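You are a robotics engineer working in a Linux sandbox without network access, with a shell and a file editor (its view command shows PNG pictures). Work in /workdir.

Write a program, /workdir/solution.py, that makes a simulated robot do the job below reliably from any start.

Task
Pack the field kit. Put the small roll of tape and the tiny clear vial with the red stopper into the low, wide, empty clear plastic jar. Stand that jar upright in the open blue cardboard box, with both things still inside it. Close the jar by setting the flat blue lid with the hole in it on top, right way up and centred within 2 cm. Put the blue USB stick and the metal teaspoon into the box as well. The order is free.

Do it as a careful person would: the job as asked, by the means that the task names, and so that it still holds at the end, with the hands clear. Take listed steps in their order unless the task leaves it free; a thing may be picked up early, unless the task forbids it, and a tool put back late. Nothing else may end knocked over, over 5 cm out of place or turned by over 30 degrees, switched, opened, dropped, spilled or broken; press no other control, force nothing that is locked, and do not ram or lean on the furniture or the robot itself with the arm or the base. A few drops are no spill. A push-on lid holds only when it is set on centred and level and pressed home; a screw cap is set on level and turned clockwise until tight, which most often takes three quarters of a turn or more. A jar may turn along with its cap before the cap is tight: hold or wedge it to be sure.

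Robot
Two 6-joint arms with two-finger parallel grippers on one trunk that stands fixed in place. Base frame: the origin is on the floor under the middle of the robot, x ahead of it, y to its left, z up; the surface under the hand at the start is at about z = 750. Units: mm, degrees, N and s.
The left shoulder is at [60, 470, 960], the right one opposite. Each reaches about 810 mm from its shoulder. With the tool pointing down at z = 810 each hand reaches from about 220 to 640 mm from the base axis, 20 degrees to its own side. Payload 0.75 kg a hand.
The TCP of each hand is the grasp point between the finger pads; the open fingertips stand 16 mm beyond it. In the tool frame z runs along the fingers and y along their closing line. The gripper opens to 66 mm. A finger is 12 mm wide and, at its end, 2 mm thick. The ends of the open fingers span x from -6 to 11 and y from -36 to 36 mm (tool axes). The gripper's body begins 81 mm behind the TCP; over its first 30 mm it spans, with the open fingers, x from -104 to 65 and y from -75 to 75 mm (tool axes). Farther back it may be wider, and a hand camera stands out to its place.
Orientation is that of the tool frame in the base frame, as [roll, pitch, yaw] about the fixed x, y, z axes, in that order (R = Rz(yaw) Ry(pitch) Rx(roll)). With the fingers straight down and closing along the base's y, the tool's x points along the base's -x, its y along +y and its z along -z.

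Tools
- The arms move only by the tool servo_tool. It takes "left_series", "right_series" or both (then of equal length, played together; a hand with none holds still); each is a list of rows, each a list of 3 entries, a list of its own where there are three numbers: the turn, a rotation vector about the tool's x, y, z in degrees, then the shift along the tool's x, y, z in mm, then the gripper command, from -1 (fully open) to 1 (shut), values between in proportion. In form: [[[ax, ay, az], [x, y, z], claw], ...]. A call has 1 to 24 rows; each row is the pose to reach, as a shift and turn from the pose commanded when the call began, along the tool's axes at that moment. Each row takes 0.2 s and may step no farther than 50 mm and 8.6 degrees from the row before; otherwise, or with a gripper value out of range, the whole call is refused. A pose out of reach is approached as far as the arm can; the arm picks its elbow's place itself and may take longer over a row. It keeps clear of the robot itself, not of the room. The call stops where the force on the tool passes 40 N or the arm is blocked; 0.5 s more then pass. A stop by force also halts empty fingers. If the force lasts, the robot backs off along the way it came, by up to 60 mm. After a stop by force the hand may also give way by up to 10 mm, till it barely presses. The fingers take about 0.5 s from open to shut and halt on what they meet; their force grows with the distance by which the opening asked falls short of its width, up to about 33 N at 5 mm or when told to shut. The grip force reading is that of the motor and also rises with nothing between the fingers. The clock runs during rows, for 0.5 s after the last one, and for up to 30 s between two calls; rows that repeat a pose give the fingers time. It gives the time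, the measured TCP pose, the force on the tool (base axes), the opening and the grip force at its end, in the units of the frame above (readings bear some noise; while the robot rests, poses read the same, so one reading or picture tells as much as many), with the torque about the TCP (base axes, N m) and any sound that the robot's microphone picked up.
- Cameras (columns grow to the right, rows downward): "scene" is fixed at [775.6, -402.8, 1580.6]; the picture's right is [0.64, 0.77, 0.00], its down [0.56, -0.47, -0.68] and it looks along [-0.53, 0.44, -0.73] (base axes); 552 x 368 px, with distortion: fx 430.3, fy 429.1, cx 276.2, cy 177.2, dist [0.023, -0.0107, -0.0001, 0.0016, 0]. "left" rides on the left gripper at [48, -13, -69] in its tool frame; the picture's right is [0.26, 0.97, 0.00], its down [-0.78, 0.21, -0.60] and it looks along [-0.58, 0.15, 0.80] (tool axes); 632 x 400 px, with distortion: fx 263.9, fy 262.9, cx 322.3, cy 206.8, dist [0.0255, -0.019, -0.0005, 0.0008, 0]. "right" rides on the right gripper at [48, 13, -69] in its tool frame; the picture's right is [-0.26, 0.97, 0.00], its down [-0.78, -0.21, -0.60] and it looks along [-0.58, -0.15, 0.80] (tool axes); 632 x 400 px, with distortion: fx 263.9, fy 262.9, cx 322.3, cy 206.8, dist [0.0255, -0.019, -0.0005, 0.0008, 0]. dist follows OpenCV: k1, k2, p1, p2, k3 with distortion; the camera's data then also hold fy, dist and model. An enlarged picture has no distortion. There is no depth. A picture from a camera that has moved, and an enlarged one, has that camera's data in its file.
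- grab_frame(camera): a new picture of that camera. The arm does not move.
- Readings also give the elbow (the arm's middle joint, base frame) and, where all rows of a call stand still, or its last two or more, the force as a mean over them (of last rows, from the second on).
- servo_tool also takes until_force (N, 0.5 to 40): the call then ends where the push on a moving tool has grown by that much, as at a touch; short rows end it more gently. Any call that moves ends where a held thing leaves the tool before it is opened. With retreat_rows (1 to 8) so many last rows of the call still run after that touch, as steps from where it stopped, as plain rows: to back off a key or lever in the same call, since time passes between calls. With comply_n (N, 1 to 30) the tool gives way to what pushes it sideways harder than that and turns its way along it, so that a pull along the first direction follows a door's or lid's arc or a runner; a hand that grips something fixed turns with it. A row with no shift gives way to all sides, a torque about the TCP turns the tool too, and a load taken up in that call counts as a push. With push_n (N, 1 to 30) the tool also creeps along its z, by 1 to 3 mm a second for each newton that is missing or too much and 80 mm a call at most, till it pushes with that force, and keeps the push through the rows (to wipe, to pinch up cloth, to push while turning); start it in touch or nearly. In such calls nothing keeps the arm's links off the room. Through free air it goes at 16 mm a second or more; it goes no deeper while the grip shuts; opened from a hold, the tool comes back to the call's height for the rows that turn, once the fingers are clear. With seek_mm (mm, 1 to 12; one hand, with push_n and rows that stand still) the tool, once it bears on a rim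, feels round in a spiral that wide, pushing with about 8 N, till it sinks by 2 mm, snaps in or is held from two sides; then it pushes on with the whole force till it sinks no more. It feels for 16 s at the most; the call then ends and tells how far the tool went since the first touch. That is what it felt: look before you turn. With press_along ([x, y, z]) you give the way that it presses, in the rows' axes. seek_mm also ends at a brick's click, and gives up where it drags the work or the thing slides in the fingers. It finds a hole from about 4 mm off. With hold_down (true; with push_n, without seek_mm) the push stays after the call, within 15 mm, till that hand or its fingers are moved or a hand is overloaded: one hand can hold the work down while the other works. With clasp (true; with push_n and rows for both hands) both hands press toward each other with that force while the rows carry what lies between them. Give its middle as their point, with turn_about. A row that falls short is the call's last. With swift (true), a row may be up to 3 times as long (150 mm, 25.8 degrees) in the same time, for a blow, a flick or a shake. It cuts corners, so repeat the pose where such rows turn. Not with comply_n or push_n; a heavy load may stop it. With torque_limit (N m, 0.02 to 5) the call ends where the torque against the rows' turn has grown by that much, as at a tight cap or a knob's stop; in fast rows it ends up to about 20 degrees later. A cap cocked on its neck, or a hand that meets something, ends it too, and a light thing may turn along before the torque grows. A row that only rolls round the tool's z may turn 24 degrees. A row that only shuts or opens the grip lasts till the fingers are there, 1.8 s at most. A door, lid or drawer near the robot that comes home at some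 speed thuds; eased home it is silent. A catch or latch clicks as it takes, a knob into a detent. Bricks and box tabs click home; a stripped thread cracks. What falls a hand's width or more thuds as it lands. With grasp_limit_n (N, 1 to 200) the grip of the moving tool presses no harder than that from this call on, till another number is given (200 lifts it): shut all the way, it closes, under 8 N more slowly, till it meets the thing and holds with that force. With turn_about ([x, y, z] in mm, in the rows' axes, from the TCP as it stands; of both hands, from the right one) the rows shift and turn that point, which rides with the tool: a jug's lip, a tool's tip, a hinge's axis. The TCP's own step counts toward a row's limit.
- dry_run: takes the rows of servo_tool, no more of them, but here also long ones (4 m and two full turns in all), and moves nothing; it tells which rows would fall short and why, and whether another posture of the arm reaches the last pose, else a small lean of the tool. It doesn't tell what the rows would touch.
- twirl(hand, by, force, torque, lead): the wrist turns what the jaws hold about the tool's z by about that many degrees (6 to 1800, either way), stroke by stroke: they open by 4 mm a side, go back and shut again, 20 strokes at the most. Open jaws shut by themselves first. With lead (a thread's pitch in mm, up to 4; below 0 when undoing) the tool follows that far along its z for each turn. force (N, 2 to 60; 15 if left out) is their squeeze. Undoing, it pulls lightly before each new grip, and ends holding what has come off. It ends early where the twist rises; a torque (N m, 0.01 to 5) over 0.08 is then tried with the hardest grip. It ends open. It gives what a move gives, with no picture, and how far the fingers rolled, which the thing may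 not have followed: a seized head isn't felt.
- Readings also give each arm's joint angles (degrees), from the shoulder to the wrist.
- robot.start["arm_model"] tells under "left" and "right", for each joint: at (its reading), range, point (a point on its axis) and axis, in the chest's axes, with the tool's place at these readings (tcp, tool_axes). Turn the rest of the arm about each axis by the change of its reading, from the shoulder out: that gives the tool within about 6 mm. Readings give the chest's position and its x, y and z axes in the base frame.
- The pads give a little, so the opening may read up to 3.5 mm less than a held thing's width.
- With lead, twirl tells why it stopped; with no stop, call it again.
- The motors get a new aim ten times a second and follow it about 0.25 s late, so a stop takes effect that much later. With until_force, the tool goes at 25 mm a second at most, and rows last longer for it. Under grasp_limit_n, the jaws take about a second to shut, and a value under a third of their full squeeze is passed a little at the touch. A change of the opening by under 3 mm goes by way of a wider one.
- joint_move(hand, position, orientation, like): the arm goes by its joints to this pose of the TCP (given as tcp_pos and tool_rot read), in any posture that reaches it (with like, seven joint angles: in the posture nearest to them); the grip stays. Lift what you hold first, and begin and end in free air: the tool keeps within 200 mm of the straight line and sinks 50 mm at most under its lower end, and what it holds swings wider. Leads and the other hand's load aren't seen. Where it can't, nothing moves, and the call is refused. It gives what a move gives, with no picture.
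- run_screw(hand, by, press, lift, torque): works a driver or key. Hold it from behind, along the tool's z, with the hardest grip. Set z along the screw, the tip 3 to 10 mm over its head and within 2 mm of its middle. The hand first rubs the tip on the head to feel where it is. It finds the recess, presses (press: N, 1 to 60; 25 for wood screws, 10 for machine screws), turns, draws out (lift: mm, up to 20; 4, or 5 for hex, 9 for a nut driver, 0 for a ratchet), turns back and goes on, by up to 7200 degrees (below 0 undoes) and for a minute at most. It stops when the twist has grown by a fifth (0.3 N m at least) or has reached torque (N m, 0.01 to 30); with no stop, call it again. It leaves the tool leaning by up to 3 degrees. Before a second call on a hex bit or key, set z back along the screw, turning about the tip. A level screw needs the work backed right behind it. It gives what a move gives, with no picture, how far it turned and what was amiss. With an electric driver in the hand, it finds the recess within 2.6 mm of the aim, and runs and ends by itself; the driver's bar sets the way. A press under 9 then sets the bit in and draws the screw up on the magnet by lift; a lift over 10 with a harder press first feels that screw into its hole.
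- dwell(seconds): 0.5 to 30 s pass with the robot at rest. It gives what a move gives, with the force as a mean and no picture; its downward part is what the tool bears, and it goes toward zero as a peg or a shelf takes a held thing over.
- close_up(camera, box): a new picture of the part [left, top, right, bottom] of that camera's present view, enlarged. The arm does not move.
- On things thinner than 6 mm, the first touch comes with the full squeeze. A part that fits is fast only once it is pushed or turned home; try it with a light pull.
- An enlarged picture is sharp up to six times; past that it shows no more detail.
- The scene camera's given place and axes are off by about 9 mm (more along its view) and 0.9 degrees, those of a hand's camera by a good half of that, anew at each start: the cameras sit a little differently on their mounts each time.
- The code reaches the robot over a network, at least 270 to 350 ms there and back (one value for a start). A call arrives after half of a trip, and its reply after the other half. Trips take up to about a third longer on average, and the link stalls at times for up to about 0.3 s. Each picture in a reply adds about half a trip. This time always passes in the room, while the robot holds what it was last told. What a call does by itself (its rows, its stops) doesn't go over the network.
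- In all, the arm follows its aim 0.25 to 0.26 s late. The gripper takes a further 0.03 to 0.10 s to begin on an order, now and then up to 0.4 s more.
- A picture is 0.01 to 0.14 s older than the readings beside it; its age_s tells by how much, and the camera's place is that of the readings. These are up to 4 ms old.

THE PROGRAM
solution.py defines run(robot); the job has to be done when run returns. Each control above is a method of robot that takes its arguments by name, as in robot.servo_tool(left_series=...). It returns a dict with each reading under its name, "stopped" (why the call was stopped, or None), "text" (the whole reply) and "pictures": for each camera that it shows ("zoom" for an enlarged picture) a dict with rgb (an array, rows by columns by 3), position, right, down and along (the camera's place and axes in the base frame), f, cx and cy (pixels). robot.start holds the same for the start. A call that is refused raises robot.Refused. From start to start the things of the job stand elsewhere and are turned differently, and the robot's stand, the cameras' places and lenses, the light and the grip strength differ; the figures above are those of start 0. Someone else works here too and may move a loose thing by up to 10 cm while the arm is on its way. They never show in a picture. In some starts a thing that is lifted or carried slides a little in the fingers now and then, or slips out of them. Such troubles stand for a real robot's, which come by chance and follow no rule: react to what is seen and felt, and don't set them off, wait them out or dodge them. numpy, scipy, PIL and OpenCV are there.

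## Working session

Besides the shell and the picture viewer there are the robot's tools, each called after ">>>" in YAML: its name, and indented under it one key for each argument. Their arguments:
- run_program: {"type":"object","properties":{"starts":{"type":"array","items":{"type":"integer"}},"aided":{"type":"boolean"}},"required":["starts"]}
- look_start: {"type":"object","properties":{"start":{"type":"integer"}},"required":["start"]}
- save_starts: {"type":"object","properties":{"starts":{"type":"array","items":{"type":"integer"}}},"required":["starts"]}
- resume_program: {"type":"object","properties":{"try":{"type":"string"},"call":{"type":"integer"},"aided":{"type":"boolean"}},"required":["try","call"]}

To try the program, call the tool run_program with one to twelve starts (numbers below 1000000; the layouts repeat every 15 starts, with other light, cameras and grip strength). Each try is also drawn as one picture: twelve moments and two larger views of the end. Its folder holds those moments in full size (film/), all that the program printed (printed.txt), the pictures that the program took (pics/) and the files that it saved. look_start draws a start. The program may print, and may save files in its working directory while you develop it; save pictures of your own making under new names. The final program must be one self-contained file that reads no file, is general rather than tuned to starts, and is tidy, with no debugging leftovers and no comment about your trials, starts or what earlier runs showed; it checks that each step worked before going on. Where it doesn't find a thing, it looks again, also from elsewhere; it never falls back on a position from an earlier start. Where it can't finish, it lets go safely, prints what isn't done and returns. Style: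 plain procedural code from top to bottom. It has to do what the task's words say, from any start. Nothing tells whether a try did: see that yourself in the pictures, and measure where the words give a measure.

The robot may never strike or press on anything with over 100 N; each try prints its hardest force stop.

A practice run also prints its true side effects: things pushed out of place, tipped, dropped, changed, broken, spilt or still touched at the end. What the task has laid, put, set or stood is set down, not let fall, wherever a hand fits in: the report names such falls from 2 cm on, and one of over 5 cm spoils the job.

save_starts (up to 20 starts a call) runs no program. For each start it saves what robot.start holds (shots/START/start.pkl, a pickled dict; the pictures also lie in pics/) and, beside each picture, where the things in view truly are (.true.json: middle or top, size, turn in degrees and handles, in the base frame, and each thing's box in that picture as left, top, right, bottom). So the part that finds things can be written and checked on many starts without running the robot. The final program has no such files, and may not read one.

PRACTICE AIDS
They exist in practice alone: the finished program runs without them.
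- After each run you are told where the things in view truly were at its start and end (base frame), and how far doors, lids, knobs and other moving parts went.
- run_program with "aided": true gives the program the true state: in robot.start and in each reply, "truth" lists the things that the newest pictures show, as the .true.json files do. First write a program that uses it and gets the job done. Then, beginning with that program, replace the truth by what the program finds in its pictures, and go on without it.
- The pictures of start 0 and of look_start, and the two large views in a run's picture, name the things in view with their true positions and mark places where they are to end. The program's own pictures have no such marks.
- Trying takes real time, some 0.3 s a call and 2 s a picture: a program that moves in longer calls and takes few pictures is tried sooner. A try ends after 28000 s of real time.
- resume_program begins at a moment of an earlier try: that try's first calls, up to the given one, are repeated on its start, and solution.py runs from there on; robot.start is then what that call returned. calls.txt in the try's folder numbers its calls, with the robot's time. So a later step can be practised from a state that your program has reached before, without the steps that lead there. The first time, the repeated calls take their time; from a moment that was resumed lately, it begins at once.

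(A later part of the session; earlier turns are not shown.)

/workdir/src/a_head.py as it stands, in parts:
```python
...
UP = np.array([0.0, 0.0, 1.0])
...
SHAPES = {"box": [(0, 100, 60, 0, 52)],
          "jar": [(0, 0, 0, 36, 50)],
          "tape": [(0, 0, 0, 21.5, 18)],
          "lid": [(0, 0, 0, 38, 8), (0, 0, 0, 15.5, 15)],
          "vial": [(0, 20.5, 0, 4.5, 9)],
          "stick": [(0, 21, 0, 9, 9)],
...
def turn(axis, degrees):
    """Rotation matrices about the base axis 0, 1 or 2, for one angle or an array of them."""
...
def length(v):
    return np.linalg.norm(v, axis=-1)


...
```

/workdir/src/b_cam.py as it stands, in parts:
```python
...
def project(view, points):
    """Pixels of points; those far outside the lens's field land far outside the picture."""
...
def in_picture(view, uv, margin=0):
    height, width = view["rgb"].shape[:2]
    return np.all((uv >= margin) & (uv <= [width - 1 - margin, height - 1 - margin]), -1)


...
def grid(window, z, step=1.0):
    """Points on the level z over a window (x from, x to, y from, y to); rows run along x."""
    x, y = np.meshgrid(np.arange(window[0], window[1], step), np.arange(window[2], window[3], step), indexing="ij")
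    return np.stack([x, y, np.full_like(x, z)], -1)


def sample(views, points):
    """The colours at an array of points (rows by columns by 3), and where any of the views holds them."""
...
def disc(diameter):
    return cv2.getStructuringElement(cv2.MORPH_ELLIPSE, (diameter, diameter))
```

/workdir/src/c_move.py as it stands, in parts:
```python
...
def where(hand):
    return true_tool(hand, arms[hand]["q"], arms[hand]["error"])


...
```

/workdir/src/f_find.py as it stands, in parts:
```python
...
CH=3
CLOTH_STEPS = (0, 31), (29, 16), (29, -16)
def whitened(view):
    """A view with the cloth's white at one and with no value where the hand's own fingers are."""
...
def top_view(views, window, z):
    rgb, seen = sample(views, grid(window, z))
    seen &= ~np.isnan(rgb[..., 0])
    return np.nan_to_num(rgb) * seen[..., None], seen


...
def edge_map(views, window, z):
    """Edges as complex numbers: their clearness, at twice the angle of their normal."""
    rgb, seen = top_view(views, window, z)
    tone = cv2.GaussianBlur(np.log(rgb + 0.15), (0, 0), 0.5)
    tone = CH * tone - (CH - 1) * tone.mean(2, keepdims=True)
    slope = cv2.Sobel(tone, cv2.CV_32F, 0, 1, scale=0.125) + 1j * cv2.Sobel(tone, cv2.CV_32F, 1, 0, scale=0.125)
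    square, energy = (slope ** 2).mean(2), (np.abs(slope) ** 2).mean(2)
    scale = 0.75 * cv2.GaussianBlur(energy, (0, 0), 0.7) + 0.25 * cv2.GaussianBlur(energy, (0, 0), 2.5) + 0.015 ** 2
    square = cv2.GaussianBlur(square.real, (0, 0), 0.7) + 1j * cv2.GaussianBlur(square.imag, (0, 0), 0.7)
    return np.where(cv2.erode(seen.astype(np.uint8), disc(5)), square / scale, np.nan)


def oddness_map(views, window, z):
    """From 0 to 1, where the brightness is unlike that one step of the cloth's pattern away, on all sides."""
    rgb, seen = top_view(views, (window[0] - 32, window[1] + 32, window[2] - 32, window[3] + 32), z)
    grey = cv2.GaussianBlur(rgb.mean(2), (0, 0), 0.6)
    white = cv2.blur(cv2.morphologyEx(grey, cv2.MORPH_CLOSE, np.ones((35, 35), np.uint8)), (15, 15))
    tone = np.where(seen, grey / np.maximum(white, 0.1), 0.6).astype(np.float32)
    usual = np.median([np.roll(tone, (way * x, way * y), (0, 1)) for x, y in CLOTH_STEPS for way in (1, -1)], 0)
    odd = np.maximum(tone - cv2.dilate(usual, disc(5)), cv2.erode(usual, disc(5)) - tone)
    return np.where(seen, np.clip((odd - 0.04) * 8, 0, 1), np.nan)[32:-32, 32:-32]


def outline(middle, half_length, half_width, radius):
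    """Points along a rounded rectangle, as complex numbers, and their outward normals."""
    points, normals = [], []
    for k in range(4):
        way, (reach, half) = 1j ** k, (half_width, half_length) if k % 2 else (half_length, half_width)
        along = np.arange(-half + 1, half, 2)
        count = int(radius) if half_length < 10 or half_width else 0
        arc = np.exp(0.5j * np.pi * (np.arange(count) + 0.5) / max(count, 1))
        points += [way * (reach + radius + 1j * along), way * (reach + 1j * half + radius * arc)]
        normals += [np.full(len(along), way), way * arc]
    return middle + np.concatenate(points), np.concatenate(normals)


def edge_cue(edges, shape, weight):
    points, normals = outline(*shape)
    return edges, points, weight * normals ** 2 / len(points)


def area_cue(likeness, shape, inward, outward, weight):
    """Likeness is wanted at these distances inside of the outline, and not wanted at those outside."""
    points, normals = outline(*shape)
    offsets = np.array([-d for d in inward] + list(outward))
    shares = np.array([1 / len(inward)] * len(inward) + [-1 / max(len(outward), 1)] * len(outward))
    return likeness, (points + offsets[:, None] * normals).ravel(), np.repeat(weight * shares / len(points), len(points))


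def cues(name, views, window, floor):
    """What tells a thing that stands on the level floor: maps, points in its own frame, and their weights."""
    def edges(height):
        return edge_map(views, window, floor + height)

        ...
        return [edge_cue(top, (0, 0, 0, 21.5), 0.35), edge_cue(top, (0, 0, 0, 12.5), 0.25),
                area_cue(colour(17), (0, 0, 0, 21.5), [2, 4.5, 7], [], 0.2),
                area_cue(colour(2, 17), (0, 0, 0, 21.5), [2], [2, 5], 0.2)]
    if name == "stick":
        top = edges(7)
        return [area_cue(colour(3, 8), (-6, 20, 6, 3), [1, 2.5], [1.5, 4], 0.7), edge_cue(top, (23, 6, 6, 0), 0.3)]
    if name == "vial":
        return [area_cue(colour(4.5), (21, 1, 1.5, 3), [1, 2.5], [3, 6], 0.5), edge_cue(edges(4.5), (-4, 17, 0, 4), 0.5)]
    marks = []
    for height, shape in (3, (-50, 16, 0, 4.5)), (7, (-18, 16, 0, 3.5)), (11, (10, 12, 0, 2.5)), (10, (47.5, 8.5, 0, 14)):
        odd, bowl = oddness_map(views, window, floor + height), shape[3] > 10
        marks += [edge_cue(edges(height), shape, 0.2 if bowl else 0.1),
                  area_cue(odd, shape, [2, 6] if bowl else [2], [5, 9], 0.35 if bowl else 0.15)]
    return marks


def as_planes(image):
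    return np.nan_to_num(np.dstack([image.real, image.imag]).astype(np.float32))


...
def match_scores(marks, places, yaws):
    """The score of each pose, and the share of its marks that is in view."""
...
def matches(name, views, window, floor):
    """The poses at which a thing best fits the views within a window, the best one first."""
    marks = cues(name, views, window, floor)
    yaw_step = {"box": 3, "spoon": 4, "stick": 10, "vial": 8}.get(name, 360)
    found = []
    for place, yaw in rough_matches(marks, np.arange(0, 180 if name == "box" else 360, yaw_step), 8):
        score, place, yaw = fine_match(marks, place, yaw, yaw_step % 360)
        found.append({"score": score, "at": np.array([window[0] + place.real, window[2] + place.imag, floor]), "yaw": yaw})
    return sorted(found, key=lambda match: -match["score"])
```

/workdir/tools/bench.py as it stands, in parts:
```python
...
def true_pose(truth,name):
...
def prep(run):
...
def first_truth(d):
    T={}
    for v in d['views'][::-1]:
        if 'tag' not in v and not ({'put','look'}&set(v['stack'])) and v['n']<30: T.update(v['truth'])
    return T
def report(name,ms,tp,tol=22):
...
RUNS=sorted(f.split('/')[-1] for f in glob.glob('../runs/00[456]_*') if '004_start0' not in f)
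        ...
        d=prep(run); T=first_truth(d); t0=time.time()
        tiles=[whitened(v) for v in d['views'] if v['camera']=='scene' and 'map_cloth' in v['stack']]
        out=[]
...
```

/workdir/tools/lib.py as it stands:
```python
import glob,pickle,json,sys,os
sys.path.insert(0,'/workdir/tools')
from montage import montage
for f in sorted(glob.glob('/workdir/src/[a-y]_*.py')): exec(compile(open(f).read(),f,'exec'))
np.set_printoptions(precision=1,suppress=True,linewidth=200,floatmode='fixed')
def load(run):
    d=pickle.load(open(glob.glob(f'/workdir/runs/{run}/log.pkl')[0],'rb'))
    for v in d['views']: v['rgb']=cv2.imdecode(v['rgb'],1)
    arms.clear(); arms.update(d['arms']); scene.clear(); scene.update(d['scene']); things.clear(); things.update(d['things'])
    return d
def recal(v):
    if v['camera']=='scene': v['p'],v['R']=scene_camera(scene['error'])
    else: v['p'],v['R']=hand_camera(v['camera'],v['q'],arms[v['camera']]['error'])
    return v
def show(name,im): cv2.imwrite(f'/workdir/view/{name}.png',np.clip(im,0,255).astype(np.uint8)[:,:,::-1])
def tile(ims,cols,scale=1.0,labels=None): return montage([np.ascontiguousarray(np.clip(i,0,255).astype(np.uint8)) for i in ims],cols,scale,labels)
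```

View /workdir/view/a.png

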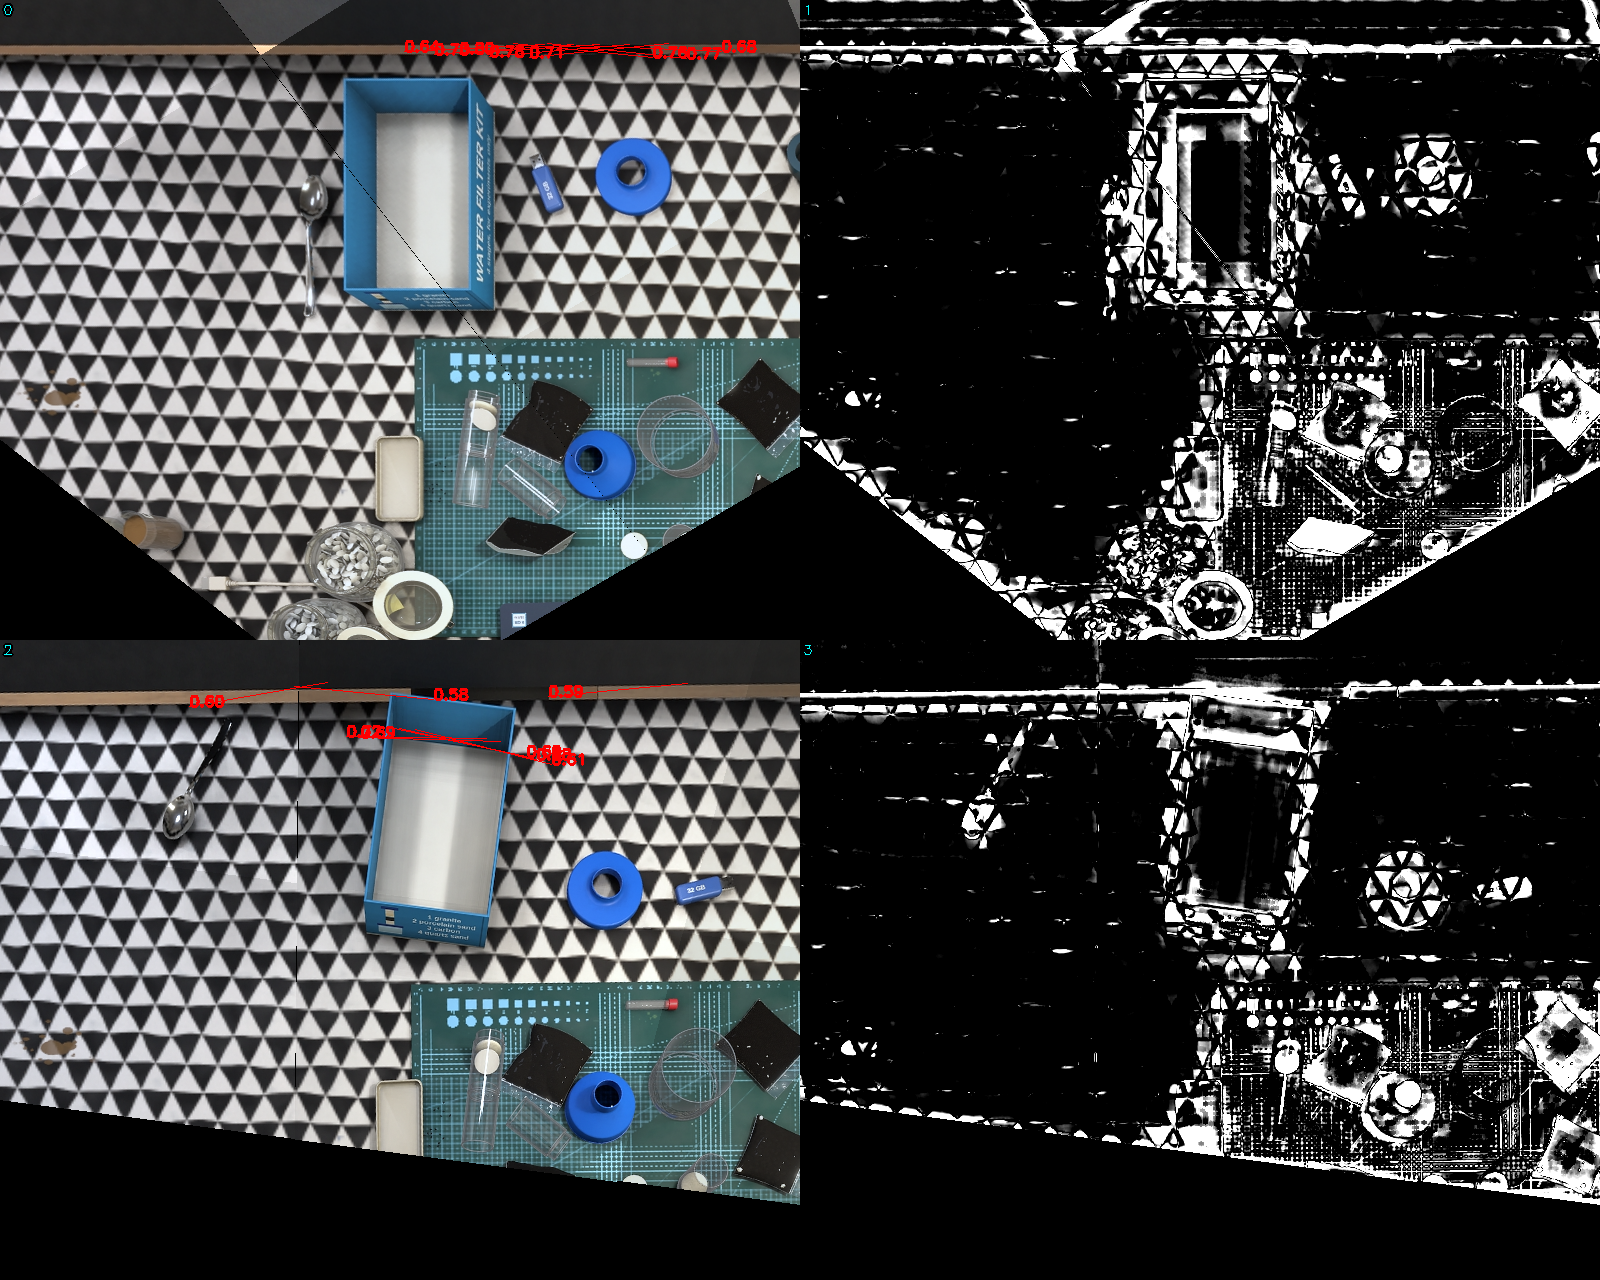

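```bash
cd /workdir; python3 - <<'E'
s=open('src/f_find.py').read()
a=s.index('def oddness_map'); b=s.index('def outline')
s=s[:a]+'''def oddness_map(views, window, z):
    """From 0 to 1, where the brightness is unlike that one step of the cloth's pattern away, on most sides."""
    rgb, seen = top_view(views, (window[0] - 32, window[1] + 32, window[2] - 32, window[3] + 32), z)
    grey = cv2.GaussianBlur(rgb.mean(2), (0, 0), 0.6)
    white = cv2.blur(cv2.morphologyEx(grey, cv2.MORPH_CLOSE, np.ones((35, 35), np.uint8)), (15, 15))
    tone = grey / np.maximum(white, 0.3)
    low, high = cv2.erode(np.where(seen, tone, 9), disc(5)), cv2.dilate(tone, disc(5))
    steps = [(way * x, way * y) for x, y in CLOTH_STEPS for way in (1, -1)]
    odd = np.sort([np.maximum(tone - np.roll(high, step, (0, 1)), np.roll(low, step, (0, 1)) - tone) for step in steps], 0)
    return np.where(seen, np.clip((odd[2] - 0.04) * 8, 0, 1), np.nan)[32:-32, 32:-32]


def foreign_map(views, window, z):
    """One where there is neither the cloth nor the white floor of the box."""
    rgb, seen = top_view(views, window, z)
    rgb = cv2.blur(rgb, (3, 3))
    plain = np.ptp(rgb, axis=2) < 0.04 + 0.25 * rgb.max(2)
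    near_white = cv2.dilate(cv2.erode((plain & (rgb.min(2) > 0.35)).astype(np.uint8), disc(5)), disc(29))
    return np.where(seen, 1.0 - near_white * plain, np.nan)


'''+s[b:]
s=s.replace('''    marks = []
    for height''','''    marks = [area_cue(foreign_map(views, window, floor), (0, 55, 0, 9), [0, -7], [], -0.6)]
    for height''')
s=s.replace("    tone = CH * tone - (CH - 1) * tone.mean(2, keepdims=True)","    tone = 3 * tone - 2 * tone.mean(2, keepdims=True)").replace("CH=3\n","")
open('src/f_find.py','w').write(s)
E
cd tools && python3 bench.py spoon
```

```text
start3 spoon 0.51(-5,-2,-1)/0.70!! 23s
start0 spoon 0.58(0,3,4)/0.75!! 25s
start5 spoon 0.60(-3,4,-1)/0.77!! 25s
start16 spoon 0.68(10,8,0)/0.82!! 21s
start17 spoon 0.64(-0,-1,-1)/0.74!! 20s
start19 spoon MISS/0.66!! 25s
start21 spoon MISS/0.86!! 25s
start22 spoon 0.67(-1,1)/0.73!! 26s
start24 spoon 0.60(0,1)/0.62!! 22s
start25 spoon 0.68(7,-1)/0.83!! 26s
start26 spoon 0.53(6,2)/0.78!! 24s
start27 spoon 0.70(-4,-5)/0.74!! 27s
start28 spoon 0.55(3,-6,-0)/0.69!! 24s
```

```bash
cd /workdir/tools; cat > t18.py <<'E'
from bench import *
ims=[]
for run in ['006_start19','006_start21','006_start16']:
    d=prep(run); T=first_truth(d)
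    tiles=[whitened(v) for v in d['views'] if v['camera']=='scene' and 'map_cloth' in v['stack']]
    W=(120,760,-500,520)
    im=np.clip(top_view(tiles,W,757)[0]*220,0,255).astype(np.uint8).copy()
    for m in matches('spoon',tiles,W,750):
        a=m['at']-[W[0],W[2],0]; e=70*turn(2,m['yaw'])[:,0]
        cv2.line(im,(int(a[1]-e[1]),int(a[0]-e[0])),(int(a[1]+e[1]),int(a[0]+e[0])),(255,0,0),2); cv2.putText(im,'%.2f'%m['score'],(int(a[1]+e[1]),int(a[0]+e[0])),0,.8,(255,0,0),2)
    ims+=[im,np.dstack([np.nan_to_num(oddness_map(tiles,W,757))*255]*2+[np.nan_to_num(foreign_map(tiles,W,750))*255])]
show('a',tile(ims,2,0.6))
E
python3 t18.py
```

```text
(no output)
```

View /workdir/view/a.png

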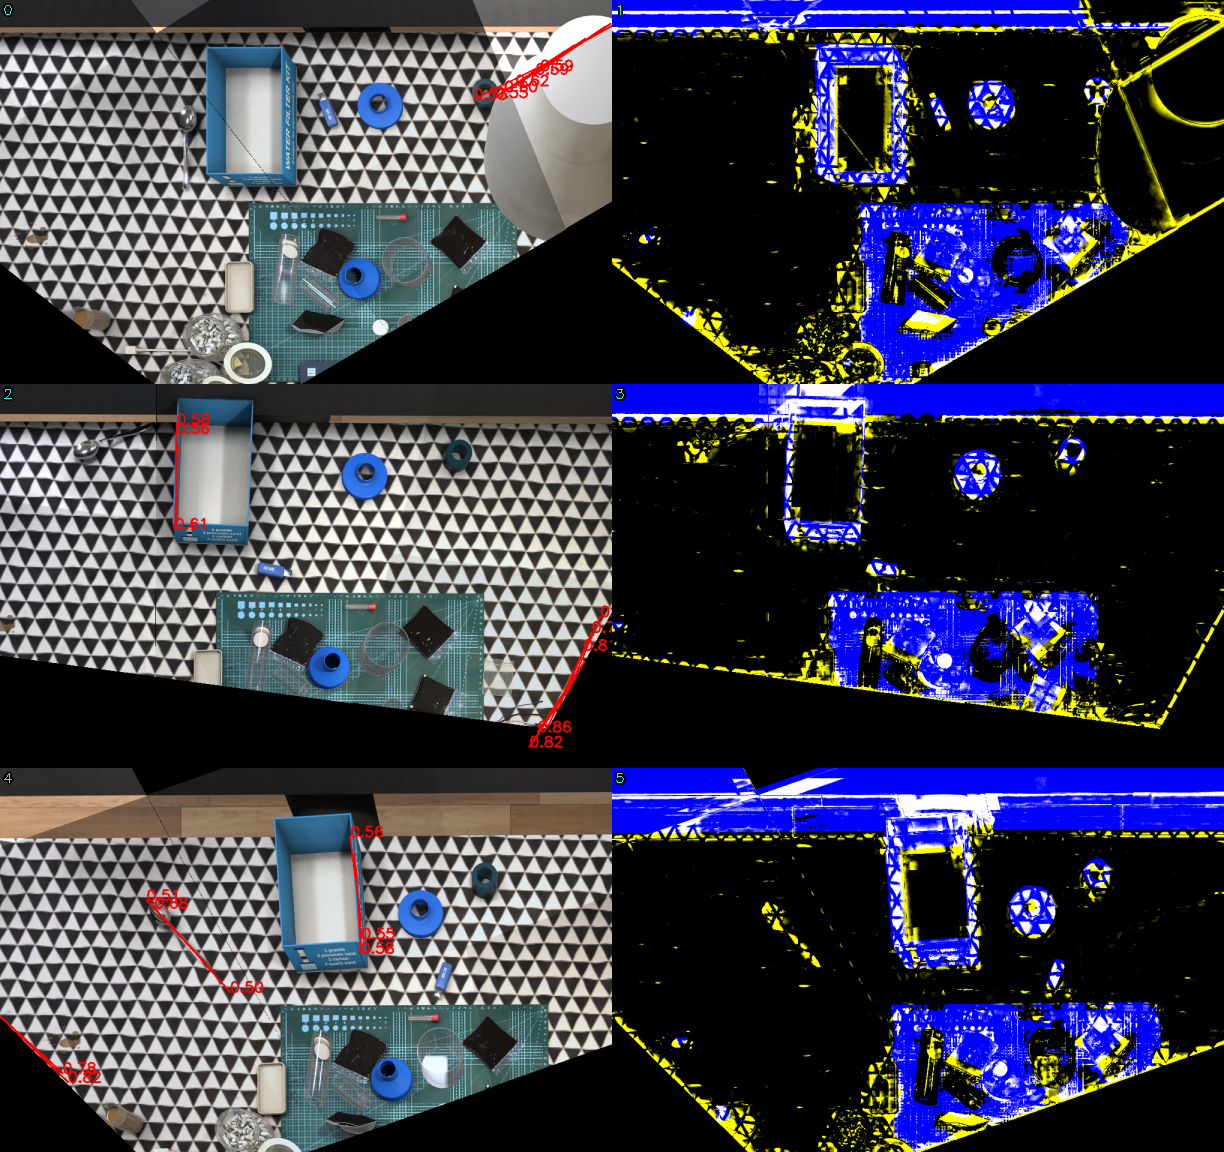

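```bash
cd /workdir; python3 - <<'E'
s=open('src/f_find.py').read()
a=s.index('def oddness_map'); b=s.index('def foreign_map')
s=s[:a]+'''def tone_map(views, window, z):
    """Brightness as a share of the white nearby."""
    rgb, seen = top_view(views, window, z)
    grey = cv2.GaussianBlur(rgb.mean(2), (0, 0), 0.6)
    white = cv2.blur(cv2.morphologyEx(grey, cv2.MORPH_CLOSE, np.ones((35, 35), np.uint8)), (15, 15))
    return np.where(cv2.erode(seen.astype(np.uint8), disc(5)), grey / np.maximum(white, 0.3), np.nan)


def oddness_map(tone):
    """From 0 to 1, where the tone is unlike that one step of the cloth's pattern away, on most sides."""
    low, high = cv2.erode(np.nan_to_num(tone, nan=9), disc(5)), cv2.dilate(np.nan_to_num(tone), disc(5))
    low, high = (np.pad(np.where(np.isnan(tone), np.nan, bound), 32, constant_values=np.nan) for bound in (low, high))
    rows, columns = tone.shape
    parts = [np.s_[32 + way * x:32 + way * x + rows, 32 + way * y:32 + way * y + columns]
             for x, y in CLOTH_STEPS for way in (1, -1)]
    odd = np.sort([np.maximum(tone - high[part], low[part] - tone) for part in parts], 0)
    return np.clip((np.where(np.isnan(odd[4]), odd[1], odd[2]) - 0.04) * 8, 0, 1)


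'''+s[b:]
a=s.index('    marks = [area_cue(foreign_map'); b=s.index('def as_planes')
s=s[:a]+'''    bowl, tone, top = (47.5, 8.5, 0, 14), tone_map(views, window, floor + 10), edges(10)
    grey = np.clip(np.minimum(tone - 0.2, 0.85 - tone) * 8, 0, 1)
    marks = [area_cue(foreign_map(views, window, floor), (0, 55, 0, 9), [-7], [], -0.5), edge_cue(top, bowl, 0.3),
             area_cue(oddness_map(tone), bowl, [2, 6], [6], 0.25), area_cue(grey, bowl, [2, 5, 8], [6], 0.25)]
    for height, shape in (3, (-50, 16, 0, 4.5)), (7, (-18, 16, 0, 3.5)), (10, (10, 12, 0, 2.5)):
        odd = oddness_map(tone_map(views, window, floor + height))
        marks += [edge_cue(edges(height), shape, 0.08), area_cue(odd, shape, [2], [5], 0.08)]
    return marks


'''+s[b:]
s=s.replace('"spoon": 4,','"spoon": 5,')
open('src/f_find.py','w').write(s)
E
cd tools && python3 bench.py spoon
```

```text
start3 spoon 0.53(-4,-3,-1)/0.54!! 21s
start0 spoon 0.57(-5,-2,1)/0.49 25s
start5 spoon 0.54(-4,4,-0)/0.45 24s
start16 spoon 0.61(5,4,1)/0.55 20s
start17 spoon 0.64(-1,-1,-1)/0.47 18s
start19 spoon 0.53(-1,1)/0.52 23s
start21 spoon 0.48(6,1,-0)/0.50!! 23s
start22 spoon 0.53(-0,2,-1)/0.50 25s
start24 spoon 0.57(0,1,0)/0.45 23s
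start25 spoon 0.66(7,-1,0)/0.42 26s
start26 spoon 0.59(5,2,-0)/0.44 23s
start27 spoon 0.62(-2,-4,1)/0.49 24s
start28 spoon 0.57(3,-6,0)/0.40 22s
```

```bash
cd /workdir/tools; cat > t19.py <<'E'
from bench import *
ims=[];labs=[]
for run in ['004_start3','005_start0','006_start16','006_start19','006_start21','006_start22']:
    d=prep(run); T=first_truth(d)
    tiles=[whitened(v) for v in d['views'] if v['camera']=='scene' and 'map_cloth' in v['stack']]
    W=(120,760,-500,520); marks=cues('spoon',tiles,W,750); last=[]
    for m in matches('spoon',tiles,W,750):
        if any(length(m['at']-l)<30 for l in last) or len(last)>2: continue
        last.append(m['at'])
        pts=grid((-30,30,-90,90),7,0.4)[...,[1,0,2]]@turn(2,m['yaw']).T+m['at']
        pl=np.array([m['at'][0]-W[0]+1j*(m['at'][1]-W[2])])
        parts=[match_scores([k],pl,np.array([m['yaw']]))[0][0] for k in marks]
        im,seen=sample(tiles,pts); ims.append(np.nan_to_num(im)*220); labs.append('%.2f %d,%d '%(m['score'],*m['at'][:2])+' '.join('%d'%(100*p) for p in parts))
    while len(ims)%3: ims.append(ims[-1]*0); labs.append('')
show('a',tile(ims,3,1,labs))
E
python3 t19.py
```

```text
(no output)
```

View /workdir/view/a.png

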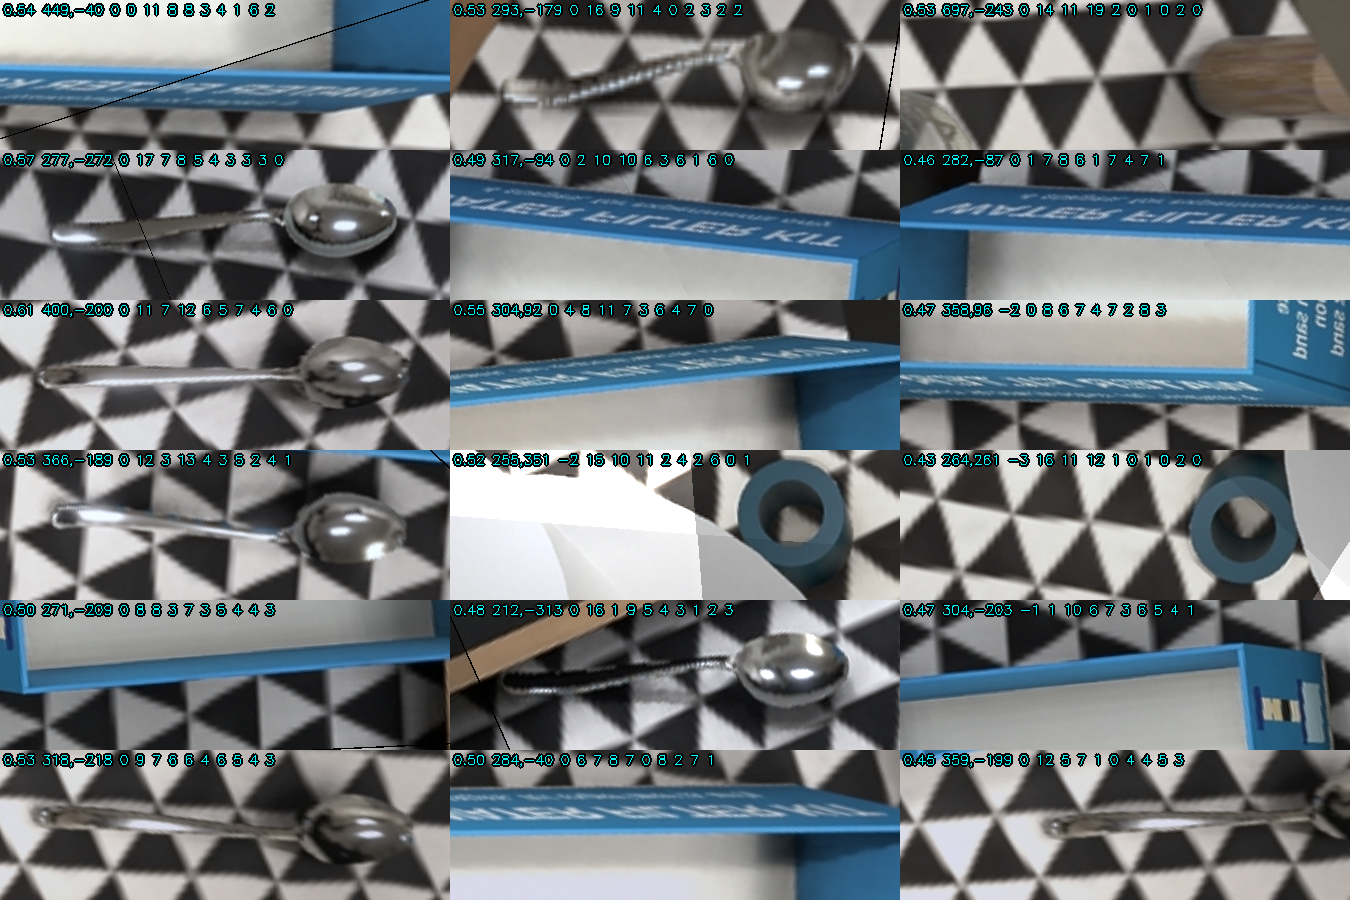

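```bash
cd /workdir; python3 - <<'E'
s=open('src/f_find.py').read()
s=s.replace('''    marks = [area_cue(foreign_map(views, window, floor), (0, 55, 0, 9), [-7], [], -0.5), edge_cue(top, bowl, 0.3),
             area_cue(oddness_map(tone), bowl, [2, 6], [6], 0.25), area_cue(grey, bowl, [2, 5, 8], [6], 0.25)]
''','''    foreign = foreign_map(views, window, floor + 7)
    marks = [area_cue(foreign, bowl, [3, -5], [], -0.3), area_cue(foreign, (-22, 44, 0, 3.5), [2, -8], [], -0.3),
             edge_cue(top, bowl, 0.4), area_cue(oddness_map(tone), bowl, [2, 6], [6], 0.25),
             area_cue(grey, bowl, [2, 5, 8], [6], 0.3)]
''').replace("edge_cue(edges(height), shape, 0.08), area_cue(odd, shape, [2], [5], 0.08)","edge_cue(edges(height), shape, 0.1), area_cue(odd, shape, [2], [5], 0.1)")
open('src/f_find.py','w').write(s)
E
cd tools; cat > bench2.py <<'E'
from bench import *
def vis(v,p):
    uv=project(v,p); return in_picture(v,uv,25) and not np.isnan(v['rgb'][int(uv[1]),int(uv[0]),0]) and length(p-v['p'])<330
names=sys.argv[1].split(',')
for name in names:
  out=[]
  for run in (sys.argv[2].split(',') if len(sys.argv)>2 else RUNS):
    d=prep(run); T=first_truth(d); out.append('|'+run[9:])
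    for v in d['views']:
        if v['camera']=='scene': continue
        tag=v.get('tag')
        if tag and tag[1] not in('hover','carried','left'): continue
        tp=true_pose(v['truth'] if tag else T,name)
        if not tp: continue
        w=whitened(v); at=tp[0]
        if not vis(w,at+UP*SHAPES[name][0][4]): continue
        r=130 if name in('box','spoon') else 100
        ms=matches(name,[w],(at[0]-r,at[0]+r,at[1]-r,at[1]+r),at[2])
        out.append(('%d%s:'%(v['n'],tag[0][:2]+tag[1][0] if tag else ''))+report(name,ms,tp).split()[1])
  print(name,' '.join(out),flush=True)
E
(python3 bench.py spoon > /tmp/o1 &  python3 bench2.py spoon,jar,vial > /tmp/o2; wait); cat /tmp/o1 /tmp/o2
```

```text
start3 spoon 0.65(-4,-3,-1)/0.62 25s
start0 spoon 0.70(-5,-2,1)/0.56 25s
start5 spoon 0.68(-4,4,-1)/0.52 24s
start16 spoon 0.75(5,4,1)/0.49 23s
start17 spoon 0.79(-1,-1,-1)/0.58 20s
start19 spoon 0.66(-1,1)/0.55 22s
start21 spoon 0.57(6,1,-0)/0.46 22s
start22 spoon 0.65(-0,2,-1)/0.70!! 26s
start24 spoon 0.70(0,1,0)/0.46 24s
start25 spoon 0.80(7,-1,0)/0.51 32s
start26 spoon 0.73(5,2,-0)/0.53 27s
start27 spoon 0.78(-4,-4,-0)/0.81!! 28s
start28 spoon 0.70(3,-6,0)/0.47 22s
spoon |3 8:0.56(-6,-4,-0)/0.62!! 11:0.62(-4,-4,-2)/0.66!! 13:0.72(-5,-3,-1)/0.60 |0 8:0.92(-5,0,1)/0.78 9:0.79(-4,-0,1)/0.74 10:0.76(-4,-0,-1)/0.67 13:0.62(-5,1,1)/0.56 14:0.64(-4,0,-1)/0.52 30sph:0.67(-4,-2,-2)/0.53 40spl:0.79(-12,-4,-0)/0.48 52stl:0.73(-13,-8,2)/0.58 64jal:0.70(-14,-6,1)/0.47 76tal:0.77(-4,-0,2)/0.50 88vil:0.74(-5,-1,1)/0.49 90lih:0.51(-18,6,-56)/0.47 96lic:MISS/0.55!! 100lil:0.32(6,-12,17)/0.45!! |5 7:0.73(-4,3,2)/0.64 8:0.56(-4,8,-177)/0.52 9:0.52(-6,-2,165)/0.58!! 13:0.75(-3,5,-0)/0.66 28sph:0.75(-3,10)/0.55 38spl:0.99(-0,11,1)/0.87 50stl:0.81(2,19,1)/0.57 52sth:0.75(-2,16,1)/0.76!!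 58stc:0.55(-8,8,4)/0.69!! 62stl:0.85(-6,6,0)/0.78 70jac:0.56(-5,5,-1)/0.82!! 74jal:0.52(-0,12,3)/0.43 82tac:0.82(-7,8,2)/0.49 86tal:0.49(-6,7,1)/0.63!! 94tac:0.73(-7,8,2)/0.60 98tal:0.58(-6,7,1)/0.64!! 110tal:0.52(-2,12,-180)/0.69!! 122vil:0.60(-6,0,5)/0.60 134vil:0.61(-6,2,4)/0.49 142lic:MISS/0.62!! 146lil:MISS/0.59!! |16 7:0.74(6,5,0)/0.51 |17 6:0.73(1,-1,2)/0.74!! |19 8:0.76(-2,2,-1)/0.59 |21 |22 7:0.81(0,2)/0.88!! |24 |25 8:0.76(9,-2,1)/0.59 |26 7:0.57(-6,-7,179)/0.57 |27 8:0.64(-2,-4,1)/0.56 |28 6:0.73(-0,-5,-0)/0.74!!
jar |3 |0 54jah:0.77(-2,-2)/0.42 64jal:0.78(-4,-0)/0.31 72tac:0.56(-5,0)/0.37 76tal:0.76(-2,0)/0.27 84vic:0.74(-4,-0)/0.24 88vil:0.74(-4,0)/0.25 96lic:MISS/0.35!! 100lil:MISS/0.33!! |5 17:0.52(-11,6)/0.38 40sth:0.45(-8,6)/0.39 64jah:0.73(-7,5)/0.30 74jal:0.67(-5,3)/0.32 82tac:0.62(-4,3)/0.38 86tal:0.66(-5,3)/0.36 94tac:0.65(-5,4)/0.37 98tal:0.65(-5,3)/0.36 106tac:0.75(-4,3)/0.37 110tal:0.64(-6,4)/0.38 118vic:0.66(-5,2)/0.40 122vil:0.65(-5,3)/0.40 130vic:0.59(-5,3)/0.38 134vil:0.61(-6,3)/0.41 142lic:0.23(-7,2)/0.43!! 146lil:MISS/0.35!! |16 |17 10:0.59(4,-4)/0.36 |19 12:0.70(-3,1)/0.32 |21 9:0.52(5,-2)/0.40 10:0.64(6,-0)/0.37 |22 11:0.72(-1,-0)/0.30 |24 10:0.69(-1,1)/0.31 |25 12:0.68(6,-2)/0.32 |26 |27 |28
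vial |3 19:1.02(-2,-4)/0.55 |0 20:1.02(-2,-1,-1)/0.56 42sth:0.99(-1,2)/0.64 54jah:1.03(-2,-2)/0.60 78vih:1.04(-2,-0)/0.64 88vil:0.99(-2,-1,-0)/0.75 96lic:0.49(12,10,-50)/0.79!! 100lil:0.57(-2,-1,-1)/0.69!! |5 17:0.86(-7,5,1)/0.90!! 40sth:0.98(-8,5)/0.54 76tah:0.70(7,18,65)/0.75!! 112vih:1.13(-8,2)/0.71 124vih:0.89(-5,4,1)/0.71 134vil:0.88(-4,0,4)/0.56 142lic:0.43(16,4,-162)/0.64!! 146lil:MISS/0.61!! |16 10:0.87(2,4,7)/0.74 11:1.00(2,5,-2)/0.57 |17 9:0.98(5,-3)/0.83 10:1.01(4,-2,-2)/0.54 |19 11:0.98(-2,1,1)/0.53 |21 9:0.96(6,-2)/0.53 |22 10:0.98(0,-0)/0.54 11:1.03(-1,1,-1)/0.60 |24 9:0.98(0,-0)/0.53 10:1.02(-1,2,1)/0.59 |25 11:0.97(8,-2)/0.54 12:1.03(7,-2)/0.65 |26 10:0.88(7,-1,2)/0.76 11:1.00(6,0)/0.54 |27 11:0.97(3,-5,-1)/0.54 12:1.02(3,-4)/0.58 |28 9:0.97(8,-8)/0.56 10:1.02(7,-7)/0.54
```

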